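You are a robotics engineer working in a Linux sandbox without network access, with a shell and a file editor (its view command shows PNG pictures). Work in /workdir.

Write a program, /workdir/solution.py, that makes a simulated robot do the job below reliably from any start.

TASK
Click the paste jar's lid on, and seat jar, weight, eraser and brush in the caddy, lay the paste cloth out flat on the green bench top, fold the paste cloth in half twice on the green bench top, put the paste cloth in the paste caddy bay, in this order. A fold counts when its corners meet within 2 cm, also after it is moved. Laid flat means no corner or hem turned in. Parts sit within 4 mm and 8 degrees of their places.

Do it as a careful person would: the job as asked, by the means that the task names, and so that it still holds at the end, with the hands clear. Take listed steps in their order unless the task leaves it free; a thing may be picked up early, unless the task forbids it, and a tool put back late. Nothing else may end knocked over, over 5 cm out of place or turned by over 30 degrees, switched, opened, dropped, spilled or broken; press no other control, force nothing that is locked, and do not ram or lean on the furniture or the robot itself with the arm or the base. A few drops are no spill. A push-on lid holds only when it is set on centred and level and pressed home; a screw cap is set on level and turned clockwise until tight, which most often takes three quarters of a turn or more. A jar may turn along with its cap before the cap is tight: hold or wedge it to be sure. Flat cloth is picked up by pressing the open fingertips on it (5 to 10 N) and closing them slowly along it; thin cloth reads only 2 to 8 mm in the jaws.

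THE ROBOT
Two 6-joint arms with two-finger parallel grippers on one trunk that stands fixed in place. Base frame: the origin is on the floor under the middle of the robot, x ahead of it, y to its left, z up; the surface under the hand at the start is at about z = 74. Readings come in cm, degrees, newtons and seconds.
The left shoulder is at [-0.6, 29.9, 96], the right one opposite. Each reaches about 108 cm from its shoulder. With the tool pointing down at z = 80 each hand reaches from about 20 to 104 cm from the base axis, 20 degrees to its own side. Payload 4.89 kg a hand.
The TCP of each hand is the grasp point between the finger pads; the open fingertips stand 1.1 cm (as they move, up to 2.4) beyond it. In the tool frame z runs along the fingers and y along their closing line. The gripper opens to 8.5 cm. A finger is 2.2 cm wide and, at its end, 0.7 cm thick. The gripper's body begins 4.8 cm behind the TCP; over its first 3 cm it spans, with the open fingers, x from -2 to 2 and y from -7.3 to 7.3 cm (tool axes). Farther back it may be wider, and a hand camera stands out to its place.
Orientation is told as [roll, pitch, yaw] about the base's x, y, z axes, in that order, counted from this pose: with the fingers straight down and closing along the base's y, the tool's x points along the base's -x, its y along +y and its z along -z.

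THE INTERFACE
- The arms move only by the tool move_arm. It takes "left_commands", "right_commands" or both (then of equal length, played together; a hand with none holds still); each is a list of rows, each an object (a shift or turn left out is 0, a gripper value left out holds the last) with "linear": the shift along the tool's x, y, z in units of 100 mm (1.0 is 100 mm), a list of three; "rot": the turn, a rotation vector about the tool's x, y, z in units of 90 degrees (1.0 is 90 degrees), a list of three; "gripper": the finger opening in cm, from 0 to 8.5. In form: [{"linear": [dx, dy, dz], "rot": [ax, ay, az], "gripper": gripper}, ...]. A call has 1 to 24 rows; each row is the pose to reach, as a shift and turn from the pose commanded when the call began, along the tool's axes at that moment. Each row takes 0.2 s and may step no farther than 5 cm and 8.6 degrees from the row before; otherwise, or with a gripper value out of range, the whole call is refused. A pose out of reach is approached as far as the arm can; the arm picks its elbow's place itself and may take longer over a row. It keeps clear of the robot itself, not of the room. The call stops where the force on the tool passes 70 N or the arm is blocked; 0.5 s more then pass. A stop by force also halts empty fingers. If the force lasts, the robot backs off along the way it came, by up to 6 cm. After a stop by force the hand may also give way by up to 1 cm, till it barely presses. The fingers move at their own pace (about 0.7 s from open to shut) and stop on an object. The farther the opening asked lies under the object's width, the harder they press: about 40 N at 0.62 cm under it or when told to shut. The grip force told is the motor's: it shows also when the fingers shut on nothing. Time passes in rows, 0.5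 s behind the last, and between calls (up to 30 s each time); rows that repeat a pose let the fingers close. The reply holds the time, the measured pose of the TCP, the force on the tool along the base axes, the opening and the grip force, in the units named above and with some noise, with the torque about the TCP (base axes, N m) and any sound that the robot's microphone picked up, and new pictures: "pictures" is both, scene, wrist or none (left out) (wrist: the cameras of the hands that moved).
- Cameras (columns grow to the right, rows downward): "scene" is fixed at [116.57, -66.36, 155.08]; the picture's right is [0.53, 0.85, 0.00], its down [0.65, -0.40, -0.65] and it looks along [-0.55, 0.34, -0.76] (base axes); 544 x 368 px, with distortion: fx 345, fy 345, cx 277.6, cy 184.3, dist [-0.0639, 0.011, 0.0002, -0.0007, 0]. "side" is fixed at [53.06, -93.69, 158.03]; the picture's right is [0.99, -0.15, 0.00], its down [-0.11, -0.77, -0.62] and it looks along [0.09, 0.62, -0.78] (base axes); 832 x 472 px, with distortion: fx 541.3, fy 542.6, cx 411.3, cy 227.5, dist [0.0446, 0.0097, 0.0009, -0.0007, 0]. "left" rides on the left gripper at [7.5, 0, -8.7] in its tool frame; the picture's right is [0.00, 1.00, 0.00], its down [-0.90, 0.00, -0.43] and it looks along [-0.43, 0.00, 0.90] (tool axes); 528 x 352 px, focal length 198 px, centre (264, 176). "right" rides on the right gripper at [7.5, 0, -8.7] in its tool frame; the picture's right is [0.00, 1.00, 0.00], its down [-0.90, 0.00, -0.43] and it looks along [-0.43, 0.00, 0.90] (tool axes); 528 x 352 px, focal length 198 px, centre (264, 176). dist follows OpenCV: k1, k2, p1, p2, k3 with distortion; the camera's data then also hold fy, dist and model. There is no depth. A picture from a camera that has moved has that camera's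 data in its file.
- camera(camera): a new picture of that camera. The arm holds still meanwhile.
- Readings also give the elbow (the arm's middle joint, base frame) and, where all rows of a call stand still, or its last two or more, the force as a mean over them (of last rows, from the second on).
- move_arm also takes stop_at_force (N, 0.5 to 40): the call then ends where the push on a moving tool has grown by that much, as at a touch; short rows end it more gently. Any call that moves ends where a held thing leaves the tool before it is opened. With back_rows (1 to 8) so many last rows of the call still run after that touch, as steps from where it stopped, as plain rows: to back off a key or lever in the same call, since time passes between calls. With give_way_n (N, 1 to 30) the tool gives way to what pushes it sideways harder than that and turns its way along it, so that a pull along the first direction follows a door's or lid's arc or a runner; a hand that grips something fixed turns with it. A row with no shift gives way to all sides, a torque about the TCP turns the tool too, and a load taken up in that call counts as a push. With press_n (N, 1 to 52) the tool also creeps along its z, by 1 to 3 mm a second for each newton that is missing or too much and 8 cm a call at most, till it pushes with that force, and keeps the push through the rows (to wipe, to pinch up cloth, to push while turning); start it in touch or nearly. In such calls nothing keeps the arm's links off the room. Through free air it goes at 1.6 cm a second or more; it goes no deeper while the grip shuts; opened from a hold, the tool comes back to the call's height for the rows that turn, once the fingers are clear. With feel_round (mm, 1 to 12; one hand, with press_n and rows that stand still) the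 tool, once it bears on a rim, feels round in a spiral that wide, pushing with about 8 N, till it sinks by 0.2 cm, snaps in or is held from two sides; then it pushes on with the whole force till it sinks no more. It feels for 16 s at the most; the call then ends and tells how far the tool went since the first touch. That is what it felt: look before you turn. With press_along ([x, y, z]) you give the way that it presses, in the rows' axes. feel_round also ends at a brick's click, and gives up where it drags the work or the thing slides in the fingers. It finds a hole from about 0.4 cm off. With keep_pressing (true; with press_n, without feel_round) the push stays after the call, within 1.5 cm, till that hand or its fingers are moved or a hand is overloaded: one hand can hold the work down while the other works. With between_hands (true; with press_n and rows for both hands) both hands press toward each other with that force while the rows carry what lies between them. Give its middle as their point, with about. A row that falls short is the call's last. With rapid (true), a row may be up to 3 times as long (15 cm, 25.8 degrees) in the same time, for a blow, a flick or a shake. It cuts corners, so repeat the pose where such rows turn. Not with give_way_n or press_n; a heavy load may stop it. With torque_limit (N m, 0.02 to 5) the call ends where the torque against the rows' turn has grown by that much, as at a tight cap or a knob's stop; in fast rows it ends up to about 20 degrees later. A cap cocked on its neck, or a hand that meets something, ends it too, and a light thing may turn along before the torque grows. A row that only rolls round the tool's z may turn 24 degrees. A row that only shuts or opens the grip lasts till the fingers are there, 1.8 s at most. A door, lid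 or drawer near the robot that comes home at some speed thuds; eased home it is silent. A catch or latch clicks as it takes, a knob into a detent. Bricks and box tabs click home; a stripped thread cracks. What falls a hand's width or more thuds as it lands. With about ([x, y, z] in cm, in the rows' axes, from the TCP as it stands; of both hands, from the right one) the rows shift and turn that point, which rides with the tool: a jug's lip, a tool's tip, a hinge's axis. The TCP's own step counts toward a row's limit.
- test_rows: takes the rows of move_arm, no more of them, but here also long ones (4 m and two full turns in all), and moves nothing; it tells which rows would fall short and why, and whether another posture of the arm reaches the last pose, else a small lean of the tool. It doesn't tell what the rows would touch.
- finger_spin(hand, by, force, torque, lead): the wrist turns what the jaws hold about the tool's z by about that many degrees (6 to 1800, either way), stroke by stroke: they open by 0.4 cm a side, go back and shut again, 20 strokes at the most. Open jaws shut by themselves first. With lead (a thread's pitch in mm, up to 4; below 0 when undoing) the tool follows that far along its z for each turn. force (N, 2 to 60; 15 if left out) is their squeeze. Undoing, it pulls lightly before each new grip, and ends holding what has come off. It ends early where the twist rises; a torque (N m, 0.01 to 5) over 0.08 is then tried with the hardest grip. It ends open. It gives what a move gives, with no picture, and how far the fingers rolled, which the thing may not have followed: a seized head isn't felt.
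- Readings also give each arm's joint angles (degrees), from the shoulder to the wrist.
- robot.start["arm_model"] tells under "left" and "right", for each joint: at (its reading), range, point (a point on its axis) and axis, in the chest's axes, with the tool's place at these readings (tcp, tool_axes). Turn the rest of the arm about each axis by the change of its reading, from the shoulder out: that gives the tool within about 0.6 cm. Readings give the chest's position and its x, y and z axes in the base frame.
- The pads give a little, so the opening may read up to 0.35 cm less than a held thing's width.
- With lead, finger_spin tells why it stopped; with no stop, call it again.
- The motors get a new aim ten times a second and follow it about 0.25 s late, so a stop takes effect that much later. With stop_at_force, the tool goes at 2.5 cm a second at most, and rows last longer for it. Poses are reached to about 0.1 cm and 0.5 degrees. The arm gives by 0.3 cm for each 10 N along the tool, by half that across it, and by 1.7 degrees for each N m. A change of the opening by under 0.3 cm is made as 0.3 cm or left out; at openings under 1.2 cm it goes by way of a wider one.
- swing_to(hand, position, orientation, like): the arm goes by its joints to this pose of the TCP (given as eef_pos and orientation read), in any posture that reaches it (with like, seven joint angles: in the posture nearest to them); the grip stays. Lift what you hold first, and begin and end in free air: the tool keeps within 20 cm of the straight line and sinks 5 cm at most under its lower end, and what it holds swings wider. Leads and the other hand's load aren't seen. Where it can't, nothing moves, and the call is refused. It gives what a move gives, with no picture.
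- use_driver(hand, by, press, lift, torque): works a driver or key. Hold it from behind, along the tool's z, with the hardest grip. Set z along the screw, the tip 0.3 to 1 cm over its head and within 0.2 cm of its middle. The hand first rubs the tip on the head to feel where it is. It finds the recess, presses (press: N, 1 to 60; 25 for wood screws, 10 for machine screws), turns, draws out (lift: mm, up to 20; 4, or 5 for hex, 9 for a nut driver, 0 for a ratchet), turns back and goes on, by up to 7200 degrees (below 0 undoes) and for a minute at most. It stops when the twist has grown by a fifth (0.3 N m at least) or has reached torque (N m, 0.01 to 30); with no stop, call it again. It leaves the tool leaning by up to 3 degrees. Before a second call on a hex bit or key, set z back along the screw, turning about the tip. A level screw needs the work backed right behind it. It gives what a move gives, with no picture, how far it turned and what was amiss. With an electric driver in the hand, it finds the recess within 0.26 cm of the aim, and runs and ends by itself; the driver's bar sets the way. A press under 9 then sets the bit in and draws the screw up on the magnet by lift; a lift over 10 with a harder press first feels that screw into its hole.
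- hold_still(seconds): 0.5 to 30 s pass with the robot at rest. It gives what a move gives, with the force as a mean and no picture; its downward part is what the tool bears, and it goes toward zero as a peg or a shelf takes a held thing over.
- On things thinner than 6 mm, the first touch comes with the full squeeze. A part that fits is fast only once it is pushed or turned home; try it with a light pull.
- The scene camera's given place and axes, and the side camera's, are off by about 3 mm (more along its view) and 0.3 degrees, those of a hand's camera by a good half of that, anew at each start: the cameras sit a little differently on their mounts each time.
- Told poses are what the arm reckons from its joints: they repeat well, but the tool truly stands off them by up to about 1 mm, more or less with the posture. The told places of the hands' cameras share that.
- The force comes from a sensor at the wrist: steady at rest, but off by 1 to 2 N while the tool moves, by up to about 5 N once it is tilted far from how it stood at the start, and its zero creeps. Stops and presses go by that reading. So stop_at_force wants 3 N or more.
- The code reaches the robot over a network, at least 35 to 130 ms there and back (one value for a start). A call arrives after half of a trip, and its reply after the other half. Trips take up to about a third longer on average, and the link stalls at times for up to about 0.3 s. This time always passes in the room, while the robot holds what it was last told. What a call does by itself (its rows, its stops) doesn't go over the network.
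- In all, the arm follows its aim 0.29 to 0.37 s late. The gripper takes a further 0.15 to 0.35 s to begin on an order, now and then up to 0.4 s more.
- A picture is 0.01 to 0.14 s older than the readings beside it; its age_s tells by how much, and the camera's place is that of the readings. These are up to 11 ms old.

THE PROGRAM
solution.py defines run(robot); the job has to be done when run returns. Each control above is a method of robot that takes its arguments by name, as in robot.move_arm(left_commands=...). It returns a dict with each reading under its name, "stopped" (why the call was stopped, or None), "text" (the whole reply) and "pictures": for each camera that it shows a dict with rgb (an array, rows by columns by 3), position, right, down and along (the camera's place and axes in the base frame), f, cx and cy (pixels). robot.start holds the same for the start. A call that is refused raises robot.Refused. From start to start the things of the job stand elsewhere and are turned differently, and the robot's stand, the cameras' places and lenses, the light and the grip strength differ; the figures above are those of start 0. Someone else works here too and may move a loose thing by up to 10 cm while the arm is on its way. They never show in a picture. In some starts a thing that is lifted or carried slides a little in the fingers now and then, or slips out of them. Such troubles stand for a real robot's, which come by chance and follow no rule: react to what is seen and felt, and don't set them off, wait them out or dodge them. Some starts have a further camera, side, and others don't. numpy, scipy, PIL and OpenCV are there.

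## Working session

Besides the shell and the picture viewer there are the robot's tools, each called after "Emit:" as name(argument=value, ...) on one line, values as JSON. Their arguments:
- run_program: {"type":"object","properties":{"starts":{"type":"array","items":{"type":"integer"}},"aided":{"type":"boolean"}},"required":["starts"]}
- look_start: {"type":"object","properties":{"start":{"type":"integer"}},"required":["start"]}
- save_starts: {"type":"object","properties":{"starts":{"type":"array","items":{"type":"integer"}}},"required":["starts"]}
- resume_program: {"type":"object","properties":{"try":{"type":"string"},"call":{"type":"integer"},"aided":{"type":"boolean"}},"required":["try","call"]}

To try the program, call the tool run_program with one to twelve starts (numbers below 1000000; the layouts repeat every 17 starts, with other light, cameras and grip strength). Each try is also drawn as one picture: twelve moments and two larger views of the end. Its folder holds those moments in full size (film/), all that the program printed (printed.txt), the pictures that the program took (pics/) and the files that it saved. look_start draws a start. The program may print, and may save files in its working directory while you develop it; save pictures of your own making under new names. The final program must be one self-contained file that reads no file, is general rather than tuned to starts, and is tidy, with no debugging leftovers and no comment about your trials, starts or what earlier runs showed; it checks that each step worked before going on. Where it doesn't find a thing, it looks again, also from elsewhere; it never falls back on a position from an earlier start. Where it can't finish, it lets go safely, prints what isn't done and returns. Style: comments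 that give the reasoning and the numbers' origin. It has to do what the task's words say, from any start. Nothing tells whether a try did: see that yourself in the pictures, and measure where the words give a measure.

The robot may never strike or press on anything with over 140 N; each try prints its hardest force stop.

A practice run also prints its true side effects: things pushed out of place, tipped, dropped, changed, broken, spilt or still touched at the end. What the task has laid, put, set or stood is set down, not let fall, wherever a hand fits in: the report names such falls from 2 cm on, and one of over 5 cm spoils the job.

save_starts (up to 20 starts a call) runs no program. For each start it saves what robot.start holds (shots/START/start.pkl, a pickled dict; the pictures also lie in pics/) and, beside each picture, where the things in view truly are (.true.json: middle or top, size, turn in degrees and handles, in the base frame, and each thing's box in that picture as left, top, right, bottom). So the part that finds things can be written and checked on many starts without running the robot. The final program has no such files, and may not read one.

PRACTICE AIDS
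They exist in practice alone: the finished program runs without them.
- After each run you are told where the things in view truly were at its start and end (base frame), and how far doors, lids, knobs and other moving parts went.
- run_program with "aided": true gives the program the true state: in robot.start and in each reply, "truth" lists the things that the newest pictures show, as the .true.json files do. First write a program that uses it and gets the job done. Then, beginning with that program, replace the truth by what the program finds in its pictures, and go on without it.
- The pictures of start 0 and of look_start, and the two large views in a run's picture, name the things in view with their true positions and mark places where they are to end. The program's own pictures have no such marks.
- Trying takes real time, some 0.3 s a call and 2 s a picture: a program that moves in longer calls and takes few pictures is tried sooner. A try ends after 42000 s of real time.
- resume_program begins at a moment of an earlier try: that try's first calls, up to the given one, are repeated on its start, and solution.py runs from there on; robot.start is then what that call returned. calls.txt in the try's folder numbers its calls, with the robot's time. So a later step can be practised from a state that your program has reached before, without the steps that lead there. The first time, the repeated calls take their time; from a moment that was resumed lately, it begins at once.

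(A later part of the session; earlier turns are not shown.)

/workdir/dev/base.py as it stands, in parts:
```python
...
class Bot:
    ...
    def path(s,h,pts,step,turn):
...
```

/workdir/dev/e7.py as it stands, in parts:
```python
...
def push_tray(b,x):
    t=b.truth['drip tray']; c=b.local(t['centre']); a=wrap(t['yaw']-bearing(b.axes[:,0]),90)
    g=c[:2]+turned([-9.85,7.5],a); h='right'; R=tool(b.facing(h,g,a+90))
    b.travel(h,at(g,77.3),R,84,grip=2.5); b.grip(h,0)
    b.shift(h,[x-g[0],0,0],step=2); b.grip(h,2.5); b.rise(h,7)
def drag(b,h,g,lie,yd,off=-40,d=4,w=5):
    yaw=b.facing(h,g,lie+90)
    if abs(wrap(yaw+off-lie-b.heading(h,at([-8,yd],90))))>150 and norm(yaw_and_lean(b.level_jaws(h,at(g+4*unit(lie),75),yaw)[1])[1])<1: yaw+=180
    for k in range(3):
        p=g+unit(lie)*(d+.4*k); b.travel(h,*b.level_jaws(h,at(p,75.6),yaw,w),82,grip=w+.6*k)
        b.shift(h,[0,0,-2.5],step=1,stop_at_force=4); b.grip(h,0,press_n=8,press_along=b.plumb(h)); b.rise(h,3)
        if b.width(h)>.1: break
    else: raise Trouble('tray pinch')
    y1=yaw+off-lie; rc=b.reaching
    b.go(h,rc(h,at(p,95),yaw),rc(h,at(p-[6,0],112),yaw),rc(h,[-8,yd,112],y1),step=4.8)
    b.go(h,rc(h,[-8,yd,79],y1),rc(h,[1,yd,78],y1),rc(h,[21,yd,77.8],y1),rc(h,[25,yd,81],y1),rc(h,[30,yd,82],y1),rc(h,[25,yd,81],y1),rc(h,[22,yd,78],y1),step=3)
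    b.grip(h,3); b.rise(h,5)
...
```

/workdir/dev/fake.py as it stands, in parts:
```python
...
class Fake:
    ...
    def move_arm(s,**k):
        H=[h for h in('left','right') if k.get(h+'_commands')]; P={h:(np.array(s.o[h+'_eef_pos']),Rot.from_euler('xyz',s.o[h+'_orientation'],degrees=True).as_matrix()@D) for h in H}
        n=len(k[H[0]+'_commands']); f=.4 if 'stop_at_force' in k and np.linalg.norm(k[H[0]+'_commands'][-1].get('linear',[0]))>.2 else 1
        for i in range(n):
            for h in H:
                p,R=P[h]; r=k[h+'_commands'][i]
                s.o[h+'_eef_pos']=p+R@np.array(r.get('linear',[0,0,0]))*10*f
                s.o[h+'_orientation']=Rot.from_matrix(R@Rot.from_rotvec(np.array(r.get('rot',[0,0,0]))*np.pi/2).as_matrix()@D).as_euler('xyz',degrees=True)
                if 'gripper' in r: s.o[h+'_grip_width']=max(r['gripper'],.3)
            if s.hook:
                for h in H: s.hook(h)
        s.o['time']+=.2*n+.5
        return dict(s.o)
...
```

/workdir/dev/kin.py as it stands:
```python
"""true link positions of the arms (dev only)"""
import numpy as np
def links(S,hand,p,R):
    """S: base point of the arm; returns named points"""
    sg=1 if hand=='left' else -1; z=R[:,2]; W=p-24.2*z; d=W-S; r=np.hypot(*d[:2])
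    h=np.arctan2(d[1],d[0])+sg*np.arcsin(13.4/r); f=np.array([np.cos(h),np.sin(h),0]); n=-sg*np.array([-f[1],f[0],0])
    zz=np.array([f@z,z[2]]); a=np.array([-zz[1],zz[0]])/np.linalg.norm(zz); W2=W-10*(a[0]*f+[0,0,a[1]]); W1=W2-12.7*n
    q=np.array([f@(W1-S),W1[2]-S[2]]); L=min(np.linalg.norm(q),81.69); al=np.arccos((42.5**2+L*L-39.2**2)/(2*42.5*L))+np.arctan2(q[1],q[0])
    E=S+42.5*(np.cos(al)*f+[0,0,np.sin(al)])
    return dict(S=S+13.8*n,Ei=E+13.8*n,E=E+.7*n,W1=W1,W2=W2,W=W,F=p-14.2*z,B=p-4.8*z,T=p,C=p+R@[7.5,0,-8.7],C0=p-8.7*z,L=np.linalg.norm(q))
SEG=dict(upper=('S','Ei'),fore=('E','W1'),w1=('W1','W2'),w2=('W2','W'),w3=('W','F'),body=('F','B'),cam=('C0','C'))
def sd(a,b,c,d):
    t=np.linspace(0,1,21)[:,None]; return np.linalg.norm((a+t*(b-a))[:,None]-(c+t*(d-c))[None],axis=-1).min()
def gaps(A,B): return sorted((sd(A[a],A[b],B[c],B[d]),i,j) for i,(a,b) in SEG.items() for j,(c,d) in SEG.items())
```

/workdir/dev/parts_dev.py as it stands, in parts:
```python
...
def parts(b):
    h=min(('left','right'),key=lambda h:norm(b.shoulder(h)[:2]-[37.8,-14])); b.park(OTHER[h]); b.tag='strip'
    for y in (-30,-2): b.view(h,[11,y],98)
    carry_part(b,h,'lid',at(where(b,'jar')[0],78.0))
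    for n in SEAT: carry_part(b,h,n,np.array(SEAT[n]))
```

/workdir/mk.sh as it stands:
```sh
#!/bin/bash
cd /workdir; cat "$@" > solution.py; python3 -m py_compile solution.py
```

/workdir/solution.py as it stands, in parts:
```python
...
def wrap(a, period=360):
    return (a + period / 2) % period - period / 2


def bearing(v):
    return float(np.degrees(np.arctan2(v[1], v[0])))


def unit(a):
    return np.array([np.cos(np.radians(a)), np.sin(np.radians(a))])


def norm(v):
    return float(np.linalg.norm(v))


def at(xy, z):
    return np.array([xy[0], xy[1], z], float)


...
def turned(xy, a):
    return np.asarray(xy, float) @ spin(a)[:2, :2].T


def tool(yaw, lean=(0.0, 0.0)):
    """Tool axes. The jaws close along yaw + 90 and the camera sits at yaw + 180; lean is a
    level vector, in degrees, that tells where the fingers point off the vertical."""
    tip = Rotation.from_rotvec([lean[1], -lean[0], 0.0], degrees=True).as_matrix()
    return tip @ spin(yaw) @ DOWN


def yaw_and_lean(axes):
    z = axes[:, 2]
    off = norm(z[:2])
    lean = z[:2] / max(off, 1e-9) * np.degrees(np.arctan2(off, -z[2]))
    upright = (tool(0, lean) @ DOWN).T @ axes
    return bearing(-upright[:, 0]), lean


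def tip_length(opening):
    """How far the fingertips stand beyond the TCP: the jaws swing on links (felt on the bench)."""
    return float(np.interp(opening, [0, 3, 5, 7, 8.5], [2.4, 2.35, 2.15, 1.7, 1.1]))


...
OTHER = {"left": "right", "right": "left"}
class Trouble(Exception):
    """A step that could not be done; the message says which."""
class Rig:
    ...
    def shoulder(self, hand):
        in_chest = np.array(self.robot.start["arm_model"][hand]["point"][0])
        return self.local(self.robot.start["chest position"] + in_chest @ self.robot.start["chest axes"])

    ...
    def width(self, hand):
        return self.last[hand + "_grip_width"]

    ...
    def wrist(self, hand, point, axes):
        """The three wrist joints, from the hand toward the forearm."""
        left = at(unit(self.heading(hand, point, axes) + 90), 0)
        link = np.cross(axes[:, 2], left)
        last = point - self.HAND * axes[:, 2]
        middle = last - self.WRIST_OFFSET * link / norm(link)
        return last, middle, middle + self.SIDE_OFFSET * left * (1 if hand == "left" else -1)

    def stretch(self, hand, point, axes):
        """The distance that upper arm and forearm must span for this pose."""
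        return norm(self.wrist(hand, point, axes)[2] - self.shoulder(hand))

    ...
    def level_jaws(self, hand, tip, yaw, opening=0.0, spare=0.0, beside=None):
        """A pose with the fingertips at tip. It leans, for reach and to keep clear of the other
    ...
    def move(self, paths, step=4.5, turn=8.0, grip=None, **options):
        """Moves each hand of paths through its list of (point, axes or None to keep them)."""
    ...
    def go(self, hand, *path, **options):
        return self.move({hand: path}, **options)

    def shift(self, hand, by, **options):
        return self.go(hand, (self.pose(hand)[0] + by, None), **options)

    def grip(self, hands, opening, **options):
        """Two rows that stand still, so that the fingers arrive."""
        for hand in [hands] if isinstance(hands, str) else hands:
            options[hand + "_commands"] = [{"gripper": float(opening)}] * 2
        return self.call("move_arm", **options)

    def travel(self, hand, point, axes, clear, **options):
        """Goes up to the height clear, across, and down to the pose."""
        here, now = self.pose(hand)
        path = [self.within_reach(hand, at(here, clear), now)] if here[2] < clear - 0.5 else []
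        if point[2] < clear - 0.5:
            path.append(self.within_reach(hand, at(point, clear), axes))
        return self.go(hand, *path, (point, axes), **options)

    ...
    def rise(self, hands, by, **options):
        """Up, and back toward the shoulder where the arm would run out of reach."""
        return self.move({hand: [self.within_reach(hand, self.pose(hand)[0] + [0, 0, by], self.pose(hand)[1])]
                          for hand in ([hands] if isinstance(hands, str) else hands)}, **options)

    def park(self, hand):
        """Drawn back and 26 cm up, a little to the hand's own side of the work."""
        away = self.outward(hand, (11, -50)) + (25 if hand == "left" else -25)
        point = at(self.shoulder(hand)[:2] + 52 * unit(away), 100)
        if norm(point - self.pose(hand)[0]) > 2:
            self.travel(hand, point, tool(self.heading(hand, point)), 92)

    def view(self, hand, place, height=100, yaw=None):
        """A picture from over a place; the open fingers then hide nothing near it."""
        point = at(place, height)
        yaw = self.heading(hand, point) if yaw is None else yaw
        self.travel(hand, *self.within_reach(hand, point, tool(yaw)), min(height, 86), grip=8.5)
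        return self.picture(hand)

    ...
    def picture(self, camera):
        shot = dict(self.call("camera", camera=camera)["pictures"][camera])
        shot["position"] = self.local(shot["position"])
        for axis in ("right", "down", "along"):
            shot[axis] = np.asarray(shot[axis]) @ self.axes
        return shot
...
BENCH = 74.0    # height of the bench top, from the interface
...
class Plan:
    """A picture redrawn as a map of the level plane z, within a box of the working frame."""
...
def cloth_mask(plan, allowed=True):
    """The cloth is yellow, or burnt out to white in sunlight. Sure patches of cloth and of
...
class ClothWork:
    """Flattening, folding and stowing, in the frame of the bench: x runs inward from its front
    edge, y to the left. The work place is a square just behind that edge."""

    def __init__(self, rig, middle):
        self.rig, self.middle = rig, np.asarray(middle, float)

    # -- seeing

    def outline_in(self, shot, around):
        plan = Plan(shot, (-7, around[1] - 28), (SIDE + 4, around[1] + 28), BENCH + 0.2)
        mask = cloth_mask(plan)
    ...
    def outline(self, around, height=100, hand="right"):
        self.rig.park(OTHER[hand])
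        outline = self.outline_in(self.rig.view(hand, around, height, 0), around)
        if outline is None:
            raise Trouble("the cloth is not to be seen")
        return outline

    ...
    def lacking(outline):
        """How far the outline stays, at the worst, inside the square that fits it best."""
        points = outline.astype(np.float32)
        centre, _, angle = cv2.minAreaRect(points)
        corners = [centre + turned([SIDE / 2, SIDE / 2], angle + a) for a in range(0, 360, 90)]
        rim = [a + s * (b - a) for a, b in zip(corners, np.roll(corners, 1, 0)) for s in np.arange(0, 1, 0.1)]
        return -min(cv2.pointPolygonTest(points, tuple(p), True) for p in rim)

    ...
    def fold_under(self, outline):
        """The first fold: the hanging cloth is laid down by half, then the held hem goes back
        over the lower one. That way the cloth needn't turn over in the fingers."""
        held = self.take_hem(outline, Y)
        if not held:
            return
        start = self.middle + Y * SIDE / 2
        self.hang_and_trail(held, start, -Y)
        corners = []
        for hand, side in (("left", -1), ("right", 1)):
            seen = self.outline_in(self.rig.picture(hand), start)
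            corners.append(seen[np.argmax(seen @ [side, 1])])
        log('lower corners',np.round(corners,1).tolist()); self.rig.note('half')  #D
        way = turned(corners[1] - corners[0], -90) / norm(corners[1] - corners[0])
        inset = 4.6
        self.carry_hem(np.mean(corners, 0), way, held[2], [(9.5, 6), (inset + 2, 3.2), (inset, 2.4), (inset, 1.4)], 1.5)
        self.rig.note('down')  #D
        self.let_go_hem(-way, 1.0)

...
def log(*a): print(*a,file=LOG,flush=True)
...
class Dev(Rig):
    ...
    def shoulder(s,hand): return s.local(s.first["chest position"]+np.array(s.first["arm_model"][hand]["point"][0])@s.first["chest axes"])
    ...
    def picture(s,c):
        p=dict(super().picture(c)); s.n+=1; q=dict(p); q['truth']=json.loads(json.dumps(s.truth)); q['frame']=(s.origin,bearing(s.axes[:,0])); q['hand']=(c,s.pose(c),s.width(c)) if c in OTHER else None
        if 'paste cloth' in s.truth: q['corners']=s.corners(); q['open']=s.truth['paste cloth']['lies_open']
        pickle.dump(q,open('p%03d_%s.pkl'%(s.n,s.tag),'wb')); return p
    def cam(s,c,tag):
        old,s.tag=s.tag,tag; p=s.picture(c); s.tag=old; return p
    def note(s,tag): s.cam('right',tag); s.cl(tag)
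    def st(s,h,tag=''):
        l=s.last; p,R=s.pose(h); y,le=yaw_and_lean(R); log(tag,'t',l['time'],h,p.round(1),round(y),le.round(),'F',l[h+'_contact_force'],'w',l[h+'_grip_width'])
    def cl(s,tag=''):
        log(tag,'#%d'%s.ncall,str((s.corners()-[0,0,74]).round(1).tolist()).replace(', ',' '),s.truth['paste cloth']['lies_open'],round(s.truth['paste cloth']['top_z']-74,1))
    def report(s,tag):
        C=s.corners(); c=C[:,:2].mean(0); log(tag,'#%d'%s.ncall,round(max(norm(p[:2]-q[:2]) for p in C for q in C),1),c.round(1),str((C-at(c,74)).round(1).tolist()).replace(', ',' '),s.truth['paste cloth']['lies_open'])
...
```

View /workdir/dev/m1.png

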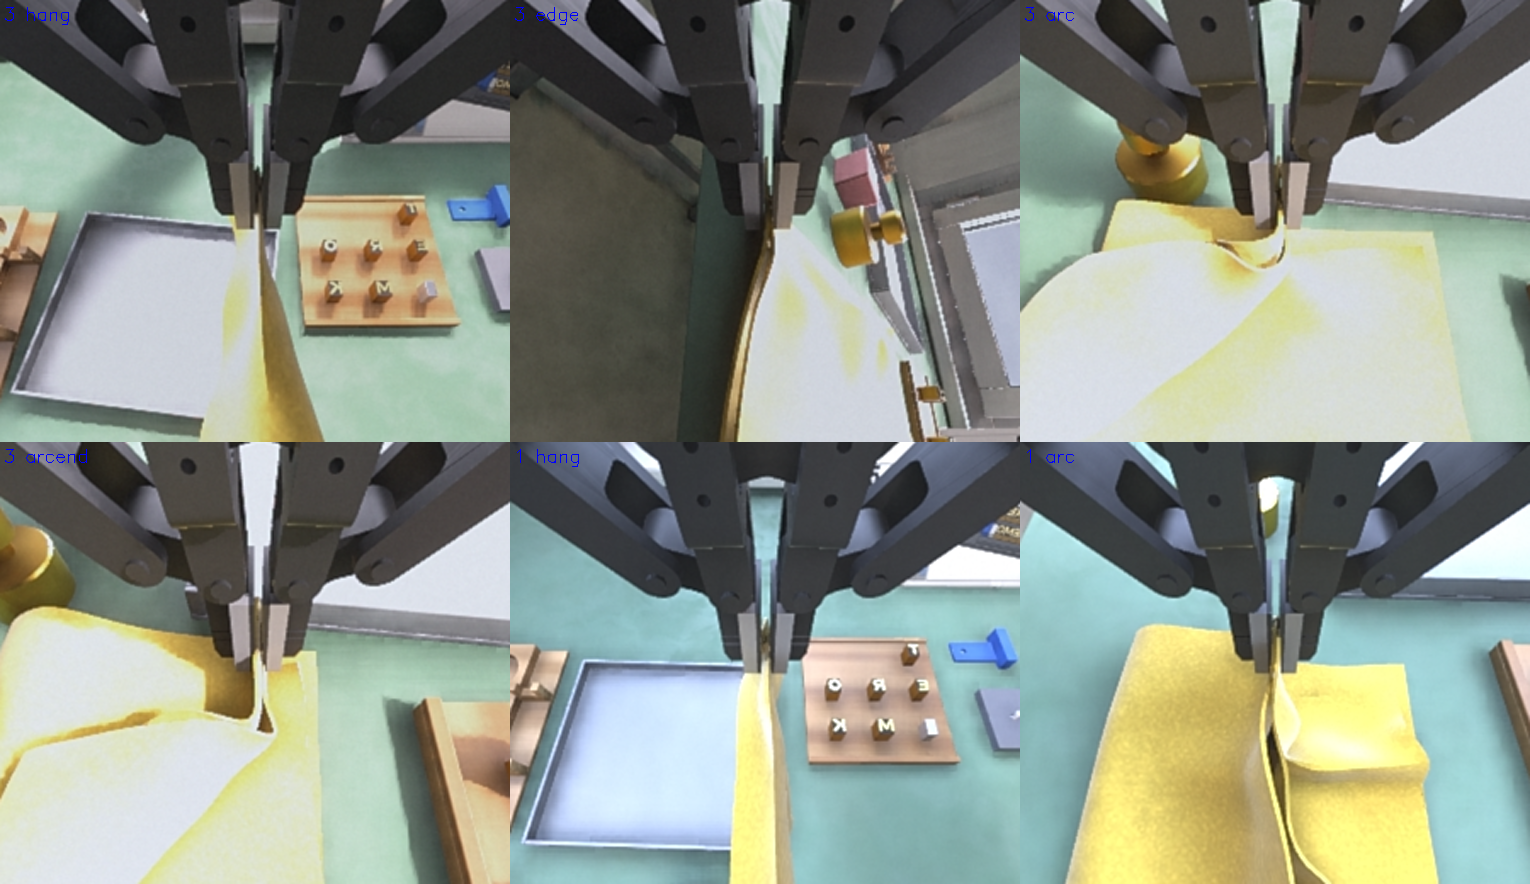

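```bash
cd /workdir
cp dev/src/e_cloth.py dev/e_cloth_pinch.py
cat > dev/src/e_cloth.py <<'E'
# ---------------------------------------------------------------- the cloth

SIDE = 25.0         # the cloth's edge, measured
OVERHANG = 2.8      # enough for the pads, and little enough that a hem doesn't droop
MARGIN = 1.5        # from a corner to the middle of the 2.2 cm wide finger
SLANT = 60          # of the fingers from the vertical, so that one of them gets under a hem
X, Y = np.eye(2)


class ClothWork:
    """Flattening, folding and stowing, in the frame of the bench: x runs inward from its front
    edge, y to the left. A hem is slid out over that edge and taken with one finger under it
    and one on top: unlike a pinch, that leaves no ridge and keeps the layers as they lie."""

    def __init__(self, rig, y):
        self.rig, self.y = rig, y
        # Where the right shoulder stands close, that hand points askew to keep its wrist off it.
        aim = next((a for a in range(0, -45, -5) if self.elbow_room(y - SIDE / 2 + MARGIN, a)), -45)
        self.aims = {"right": aim, "left": aim * 0.6}
        self.tips = {}

    def elbow_room(self, y, aim=0):
        point, axes = self.slanted(at([0, y], BENCH), aim, 90)
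        return norm((self.rig.wrist("right", point, axes)[0] - self.rig.shoulder("right"))[:2]) > 31

    # -- seeing

    def outline_in(self, shot, y):
        plan = Plan(shot, (-7, y - 28), (SIDE + 4, y + 28), BENCH + 0.2)
        mask = cloth_mask(plan)
        if not mask.any():
            raise Trouble("the cloth is not to be seen")
        return plan.outline(mask)

    def outline(self, around, height=100):
        self.rig.park("left")
        return self.outline_in(self.rig.view("right", around, height, 0), around[1])

    @staticmethod
    def side(outline, outward, within=30):
        """The ends, anticlockwise, of the longest straight side that faces about this bearing."""
        best = []
        for facing in np.arange(outward - within, outward + within + 0.1, 1.0):
            out, along = outline @ unit(facing), outline @ unit(facing + 90)
            rim = out > out.max() - 0.7
            best.append((rim.sum() - out[rim].std(), facing, rim))
        _, facing, rim = max(best, key=lambda b: b[0])
        along = outline[rim] @ unit(facing + 90)
        line = np.polyfit(along, outline[rim] @ unit(facing), 1)
        return np.array([s * unit(facing + 90) + np.polyval(line, s) * unit(facing) for s in (along.min(), along.max())])

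    @staticmethod
    def lacking(outline):
        """How far the outline stays, at the worst, inside the square that fits it best."""
        points = outline.astype(np.float32)
        centre, _, angle = cv2.minAreaRect(points)
        corners = [centre + turned([SIDE / 2, SIDE / 2], angle + a) for a in range(0, 360, 90)]
        rim = [a + s * (b - a) for a, b in zip(corners, np.roll(corners, 1, 0)) for s in np.arange(0, 1, 0.1)]
        return -min(cv2.pointPolygonTest(points, tuple(p), True) for p in rim)

    # -- sliding

    def slide(self, place, line, *stations):
        """Presses the open fingertips, set along line, on the cloth and leads them through
        each (place, turn). The pads hold the cloth better than the bench does."""
        rig, turn = self.rig, stations[-1][1]
        yaw = rig.facing("right", place, line + 90 + turn / 2) - turn / 2
        rig.travel("right", at(place, BENCH + 3.2), tool(yaw), BENCH + 9, grip=8.5)
        rig.shift("right", [0, 0, -3], step=1, stop_at_force=3.5)
        height = rig.pose("right")[0][2]
        rig.go("right", *[(at(to, height), tool(yaw + turn)) for to, turn in stations], step=1.2, turn=4, press_n=4)
        rig.rise("right", 6)

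    def present(self, side, y, depth, askew=0, dip=False):
        """Slides a side out over the edge, its middle to y. Turned askew, only one end stands
        out. With dip it goes farther first: hanging, a turned-in corner falls open."""
        along = side[1] - side[0]
        turn = wrap(-90 + askew - bearing(along))
        place = side.mean(0) + depth * unit(bearing(along) + 90)
        to = np.array([norm(along) / 2 * abs(unit(askew)[1]) - OVERHANG, y]) + depth * unit(askew)
        self.slide(place, bearing(along), *[([1.6, y], turn * 1.05)] * dip, (to, turn * 1.05))

    # -- holding a hem

    @staticmethod
    def slanted(tip, aim, roll, slant=SLANT):
        """Shut fingertips at tip, pointing along aim. At a roll of 90 the camera is on their
        right, at -90 on their left; the jaws then close in an upright plane."""
        axes = tool(aim + roll, slant * unit(aim))
        return tip - tip_length(0) * axes[:, 2], axes

    def bite(self, holds):
        """Shuts each hand on the overhang; holds gives it (y, aim, roll). The nearer corner of
        the pads stays 0.7 cm off the bench."""
        rig, poses = self.rig, {}
        for hand, (y, aim, roll) in holds.items():
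            self.tips[hand] = at([-0.7 - 0.8 * abs(unit(aim)[1]), y + unit(aim)[1]], BENCH + 0.3)
            point, axes = poses[hand] = self.slanted(self.tips[hand], aim, roll)
            rig.travel(hand, point - at(5 * unit(aim), 0), axes, BENCH + 12, grip=6)
        rig.move({hand: [pose] for hand, pose in poses.items()}, step=2)
        rig.grip(holds, 0)
        for hand in holds: rig.st(hand,'bite')  #D
        rig.cl('bitten'); rig.cam(hand,'bite')  #D
        return min(rig.width(hand) for hand in holds) > 0.1

    def let_go(self, aims):
        """Opens a little, and draws the lower finger out from under the cloth."""
        rig = self.rig
        rig.grip(aims, 1.6)
        poses = {hand: rig.pose(hand) for hand in aims}
        rig.move({hand: [(poses[hand][0] + at(-back * unit(aim), up), None) for back, up in ((3.5, 0.3), (6, 6))]
                  for hand, aim in aims.items()}, step=1.5)

    def take_hem(self, outline):
        out = outline[outline[:, 0] < -1.3, 1]
        log('take',out.min().round(1),out.max().round(1))  #D
        if not self.bite({"right": (out.min() + MARGIN, self.aims["right"], 90),
                          "left": (out.max() - MARGIN, self.aims["left"], -90)}):
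            raise Trouble("the hem was missed")

    def held_at(self, hand, x, height, y, turn=0):
        """The pose that brings the middle of the held hem's fingertips to x, y and height."""
        offset = self.tips[hand][:2] - np.mean(list(self.tips.values()), 0)[:2]
        return self.slanted(at([x, y] + turned(offset, turn), BENCH + height), self.aims[hand], 90 if hand == "right" else -90)

    def lead(self, profile, step, y=None, turn=0):
        self.rig.move({hand: [self.held_at(hand, x, height, self.y if y is None else y, turn) for x, height in profile]
                       for hand in OTHER}, step=step)

    def bring_out(self, side, y, dip):
        """Returns the outline once the side overhangs evenly."""
        for _ in range(3):
            self.present(side, y, 9.5, dip=dip)
            self.rig.tag='out'  #D
            outline = self.outline([9, y])
            side, dip = self.side(outline, 180), False
            self.rig.cl('out %s'%side.round(1).tolist())  #D
            if np.abs(side[:, 0] + OVERHANG).max() < 0.7:
                break
        return outline

    def relay(self, side):
        """Hangs the cloth from one side and trails it down a shallow ramp toward the robot, so
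        that the lower hem grazes the bench instead of rolling under."""
        self.take_hem(self.bring_out(side, self.y, norm(side[1] - side[0]) < SIDE - 1.5))
        far = next(x for x in np.arange(24, 0, -0.5)
                   if all(self.rig.stretch(hand, *self.held_at(hand, x, 25, self.y)) < self.rig.SPAN for hand in OTHER))
        self.lead([(0, 4), (8, 16), (far, 26)], 4)
        self.rig.note('hang')  #D
        self.lead([(far, 23.7), (far - 6, 21), (far - 10, 18.3), (far - 17, 11), (0, 4), (-5, 1)], 1.7)
        self.rig.cl('down')  #D
        self.let_go(self.aims)
        self.rig.cl('free')  #D
        self.rig.park("left")
        self.slide([7, self.y], 90, ([14.6, self.y], 0))

    def fold_under(self, outline):
        """The first fold: half of the cloth is drawn up over the edge, then the held hem comes
        back over the lower one. That way the cloth needn't turn over in the fingers."""
        self.take_hem(self.bring_out(self.side(outline, 180), self.y, False))
        self.lead([(-1, 5), (-3, 14), (-7, 20)], 3.5)
        self.rig.cl('hang')  #D
        self.lead([(6, 18), (15, 14), (16.5, 10.5), (12, 7), (7, 4.5)], 1.7)
        self.rig.cl('half'); self.rig.tag='half'  #D
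        corners = []
        for hand, way in (("left", 1), ("right", -1)):
            seen = self.outline_in(self.rig.picture(hand), self.y)
            corners.append(seen[np.argmax(seen @ [-1, way])])
        log('lower corners',np.round(corners,1).tolist())  #D
        corners = self.fix(corners)  #D
        x, y = np.mean(corners, 0)
        y += np.mean([unit(aim)[1] for aim in self.aims.values()])
        x += OVERHANG + np.mean(list(self.tips.values()), 0)[0]
        self.lead([(x + 1.5, 2.6), (x, 1.7)], 1, y, wrap(bearing(corners[0] - corners[1]) - 90))
        self.rig.note('down')  #D
        self.let_go(self.aims)

    def fold_over(self, outline):
        """The second fold: the right end is taken at its corners and rolled over to the left."""
        rig, askew = self.rig, -15
        y = next(y for y in np.arange(self.y, 0) if self.elbow_room(y - SIDE / 2 + MARGIN))
        self.present(self.side(outline, 180), y, 5.5, askew)
        rig.tag='out2'  #D
        left, right = self.side(self.outline([6, y], 96), 180 + askew)
        rig.cl('strip %s %s'%(left.round(1),right.round(1)))  #D
        if not self.bite({"right": (right[1] + MARGIN, 0, -90)}):
            raise Trouble("the corners were missed")
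        start, along = self.tips["right"][:2], (left - right) / norm(left - right)
        end = start - 2 * ((start - (left + right) / 2) @ along) * along
        aim = 2 * wrap(bearing(along) - 90)
        def pose(share, height, roll, slant):
            return self.slanted(at(start + share * (end - start), BENCH + height), share * aim, roll, slant)
        rig.go("right", *[pose(*p) for p in self.arc[:3]], step=1.5)
        rig.note('peak'); rig.cam('scene','peak')  #D
        rig.go("right", *[pose(*p) for p in self.arc[3:]], step=1.5)
        rig.note('arc')  #D
        rig.go("right", pose(1, 2.1, 90, SLANT), step=1)
        rig.note('arcend')  #D
        self.let_go({"right": aim})

    def stow(self, outline, bay):
        rig = self.rig
        side = self.side(outline, 170, 35)
        self.present(side, side[:, 1].mean(), 5, self.askew)
        rig.tag='out3'  #D
        stack = self.side(self.outline([4, side[:, 1].mean()], 92), 180 + self.askew)[0]
        rig.report('OVER %s'%stack.round(1))  #D
        hand = min(OTHER, key=lambda hand: norm(rig.shoulder(hand)[:2] - bay))
        rig.park(OTHER[hand])
        roll = 90 if hand == "right" else -90
        if not self.bite({hand: (stack[1] - MARGIN, 0, roll)}):
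            raise Trouble("the corners were missed")
        y = self.tips[hand][1]
        rig.go(hand, *[self.slanted(at([x, y], BENCH + height), 0, roll, slant)
                       for x, height, slant in ((0, 4, 55), (4, 12, 45), (9, 20, 40))], step=2)
        def pose(x, height, slant=40):
            return self.slanted(at(bay + [x, 3.5], BENCH + 0.8 + height), 0, roll, slant)
        rig.go(hand, pose(6, 19), step=3.5)
        rig.cam('scene','hang'); rig.report('HANG')  #D
        rig.go(hand, pose(6, 13), pose(3, 10), pose(-2, 5), pose(-3.5, 2.2), step=1.5)
        rig.cam(hand,'down'); rig.report('DOWN')  #D
        rig.grip(hand, 2.2)
        point = rig.pose(hand)[0]
        rig.go(hand, (point + [-2.5, 0, 1], None), (point + [-3, 0, 7], None), step=1.5)
        rig.tag='bay'; rig.view(hand, bay, 90); rig.report('BAY')  #D

E
python3 - <<'E'
s=open('dev/e7.py').read()
a=s.index('def job'); b=s.index('def run')
s=s[:a]+'''ARCS=[[(.03,3,-80,62),(.25,7.5,-45,70),(.5,9.5,0,75),(.7,7.5,45,70),(.87,4.3,78,62)],
      [(.03,3,-80,60),(.25,7.5,-45,60),(.5,9.5,0,60),(.7,7.5,45,60),(.87,4.3,78,60)],
      [(.03,3,-70,66),(.25,7,-20,80),(.5,8,30,85),(.7,6.5,65,80),(.87,4.3,85,68)]]
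def job(b,k):
    skew=b.shoulder('left')[0]<-69; yc=-35 if skew else -61; yd=-37 if skew else -61
    W=ClothWork(b,yc); W.arc=ARCS[k%3]; W.askew=[0,20][k%2]; log(W.aims)
    def fix(c):
        C=b.corners(); C=C[np.argsort(C[:,2])[:2],:2]; C=C[np.argsort(-C[:,1])]
        return c if np.abs(C-c).max()<.8 or DRY else C
    W.fix=fix
    if not DRY:
        if skew: parts(b)
        g=b.corners()[1][:2]+4*unit(52); h=min(('right','left'),key=lambda h:norm(yaw_and_lean(b.level_jaws(h,at(g,75),b.facing(h,g,142))[1])[1]))
        b.park(OTHER[h]); b.tag='tray'; b.view(h,[28,-36],97)
        if skew: push_tray(b,29); b.view(h,[35,-36],97)
        drag(b,h,b.corners()[1][:2],52,yd)
    else:
        def poly(c): c=np.array(c,float); return np.concatenate([np.linspace(c[i],c[(i+1)%4],100,endpoint=False) for i in range(4)])
        def oi(shot,y):
            t=b.tag; box=lambda x0,x1,y0,y1:poly([[x0,y+y0],[x1,y+y0],[x1,y+y1],[x0,y+y1]])
            if t=='laid': return poly([[-4,y],[13,y-17],[24,y],[13,y+16]])
            if t=='out2': return turned(box(0,12.5,0,25)-[0,y],-15)+[-2.8,y-12]
            return {'out':box(-2.8,22.2,-12.5,12.5),'relaid':box(.6,25.6,-12.5,12.5),'half':box(1,14,-12.5,12.5),'fold1':box(1,14,-12.5,12.5),'fold2':box(1,14,-6,6),'out3':box(-2.8,9.7,-6,6)}[t]
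        W.outline_in=oi; W.slide=lambda *a:None; ob=W.bite; W.bite=lambda h:ob(h) or True
    b.tag='laid'; o=W.outline([11,yd]); b.cl('laid')
    sides=[W.side(o,a,25) for a in (-135,135)]
    for n in range(3):
        L=[norm(s[1]-s[0]) for s in sides]; log('sides',np.round(L,1)); L[0]+=1
        W.relay(sides[int(np.argmax(L))]); b.tag='relaid'; o=W.outline([13,yc]); b.cl('RELAID %.1f'%W.lacking(o))
        if W.lacking(o)<1.2: break
        sides=[W.side(o,a,20) for a in (180,90,-90)]
    W.fold_under(o); b.tag='fold1'; o=W.outline([7,yc],96); b.cl('FOLD1')
    W.fold_over(o); b.tag='fold2'; o=W.outline([7,b.pose('right')[0][1]-6],92); b.report('FOLD2')
    W.stow(o,np.array([31.,0]))
'''+s[b:]
s=s.replace("rc(h,[21,yd,77.8],y1),rc(h,[25,yd,81],y1),rc(h,[30,yd,82],y1),rc(h,[25,yd,81],y1),rc(h,[22,yd,78],y1)","rc(h,[23,yd,77.8],y1)")
open('dev/e9.py','w').write('DRY=True\n'+s)
E
cat > dev/dry.py <<'E'
import os,sys; sys.path.insert(0,'/workdir/dev')
from fake import *
import kin
for n in [int(a) for a in sys.argv[1:]] or (0,4,9,1,10,11):
    os.makedirs('/tmp/x_start%d'%n,exist_ok=True); os.chdir('/tmp/x_start%d'%n); G={}; exec(open('/workdir/solution.py').read(),G); G['DRY']=True
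    r=Fake(n); r.o['stopped']=None; r.o['text']=''; r.o['pictures']={c:dict(r.start['pictures']['left']) for c in('left','right','scene')}
    b=G['Dev'](r); G['Trouble']=type('T',(Exception,),{}); mv=r.move_arm; W={}
    def move_arm(**k):
        o=mv(**k); o['stopped']='x' if 'stop_at_force' in k else None; return o
    r.move_arm=move_arm
    def hook(h):
        b.last.update(r.o); p,R=b.pose(h); K={q:kin.links(b.shoulder(q),q,*b.pose(q)) for q in('left','right')}; k=K[h]
        link=(k['W']-k['W2'])/10; roll=np.degrees(np.arctan2(link@R[:,1],-link@R[:,0])); g=kin.gaps(K['left'],K['right'])[0]
        low=min([q[2] for m,q in k.items() if m in('W1','W2','W','C') and q[0]>-6]+[99])
        for name,v,bad in(('span',k['L'],k['L']>80.8),('short',-k['L'],k['L']<18),('roll',abs(roll),abs(roll)>165),('gap',-g[0],g[0]<13),('low',-low,low<81),('wall',k['W1'][1],k['W1'][1]>10)):
            if bad and v>W.get((b.tag,h,name),[-999])[0]: W[b.tag,h,name]=(round(v,1),p.round().tolist(),g[1:] if name=='gap' else '')
    r.hook=hook; G['job'](b,G['STARTS'].index(n)); print(n,b.shoulder('left')[:2].round(),b.shoulder('right')[:2].round(),'time',round(r.o['time']),'calls',b.ncall)
    for k,v in W.items(): print('  ',*k,*v)
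E
./mk.sh dev/src/{a_geom,b_rig,c_view,e_cloth,x_dev}.py dev/parts_dev.py dev/e9.py; python dev/dry.py; head -1 /tmp/x_start{0,4,9,1,10,11}/log.txt
```

```text
0 [-84.  -1.] [-25. -61.] time 117 calls 73
   laid left wall 12.1 [-22.0, 3.0, 100.0] 
   out left gap -10.9 [-12.0, -20.0, 89.0] ('body', 'w2')
   out right gap -12.3 [-11.0, -40.0, 82.0] ('body', 'w2')
   half left gap -12.3 [-4.0, -21.0, 83.0] ('body', 'w2')
   half right gap -12.3 [-3.0, -41.0, 83.0] ('body', 'w2')
   fold1 left gap -11.0 [-4.0, -21.0, 89.0] ('body', 'w2')
   out2 right gap -11.1 [-2.0, -4.0, 83.0] ('body', 'w1')
   fold2 right gap -10.0 [-2.0, -4.0, 86.0] ('body', 'w1')
   out3 right gap -7.8 [-7.0, -6.0, 86.0] ('body', 'w2')
4 [-84. -11.] [-25. -71.] time 119 calls 74
   out2 right gap -11.8 [-2.0, -14.0, 83.0] ('body', 'w1')
   fold2 right gap -10.8 [-2.0, -14.0, 86.0] ('body', 'w1')
   out3 right gap -10.3 [-7.0, -16.0, 86.0] ('body', 'w2')
9 [-84.  -6.] [-25. -66.] time 118 calls 74
   out2 right gap -11.1 [-2.0, -9.0, 83.0] ('body', 'w1')
   fold2 right gap -10.1 [-2.0, -9.0, 86.0] ('body', 'w1')
   out3 right gap -8.9 [-7.0, -11.0, 86.0] ('body', 'w2')
1 [-53.   2.] [-53. -82.] time 120 calls 71
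   laid left wall 13.3 [-4.0, 5.0, 99.0] 
   out right short -15.6 [-13.0, -72.0, 82.0] 
   relaid right short -13.4 [-13.0, -72.0, 86.0] 
   out3 left wall 14.3 [34.0, 4.0, 89.0] 
   bay left wall 13.7 [23.0, 3.0, 86.0] 
10 [-53.  -8.] [-53. -92.] time 121 calls 71
   out3 left wall 12.9 [35.0, 4.0, 96.0] 
   bay left wall 11.9 [23.0, 3.0, 86.0] 
11 [-58.  -3.] [-58. -87.] time 120 calls 71
   out3 left wall 13.8 [35.0, 4.0, 90.0] 
   bay left wall 13.1 [23.0, 3.0, 86.0] 
==> /tmp/x_start0/log.txt <==
{'right': -45, 'left': -27.0}

==> /tmp/x_start4/log.txt <==
{'right': -20, 'left': -12.0}

==> /tmp/x_start9/log.txt <==
{'right': -30, 'left': -18.0}

==> /tmp/x_start1/log.txt <==
{'right': 0, 'left': 0.0}

==> /tmp/x_start10/log.txt <==
{'right': 0, 'left': 0.0}

==> /tmp/x_start11/log.txt <==
{'right': 0, 'left': 0.0}
```

```bash
cd /workdir && ls && ls dev dev/src && wc -l dev/src/*.py dev/*.py
```

```text
__pycache__
dev
mk.sh
pics
runs
shots
solution.py
start0
dev:
base.py
cl.py
dry.py
e1.py
e2.py
e3.py
e4.py
e5.py
e6.py
e7.py
e8.py
e9.py
e_cloth_pinch.py
fake.py
kin.py
m1.png
m2.png
mont.py
parts_dev.py
show.py
src
t_cloth.py
u.py

dev/src:
a_geom.py
b_rig.py
c_view.py
e_cloth.py
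x_dev.py
   57 dev/src/a_geom.py
  215 dev/src/b_rig.py
   87 dev/src/c_view.py
  226 dev/src/e_cloth.py
   36 dev/src/x_dev.py
  139 dev/base.py
   79 dev/cl.py
   18 dev/dry.py
   34 dev/e1.py
   81 dev/e2.py
   35 dev/e3.py
   35 dev/e4.py
   56 dev/e5.py
   57 dev/e6.py
   40 dev/e7.py
   24 dev/e8.py
   60 dev/e9.py
  224 dev/e_cloth_pinch.py
   24 dev/fake.py
   14 dev/kin.py
   19 dev/mont.py
   60 dev/parts_dev.py
   54 dev/show.py
   15 dev/t_cloth.py
   32 dev/u.py
 1721 total
```

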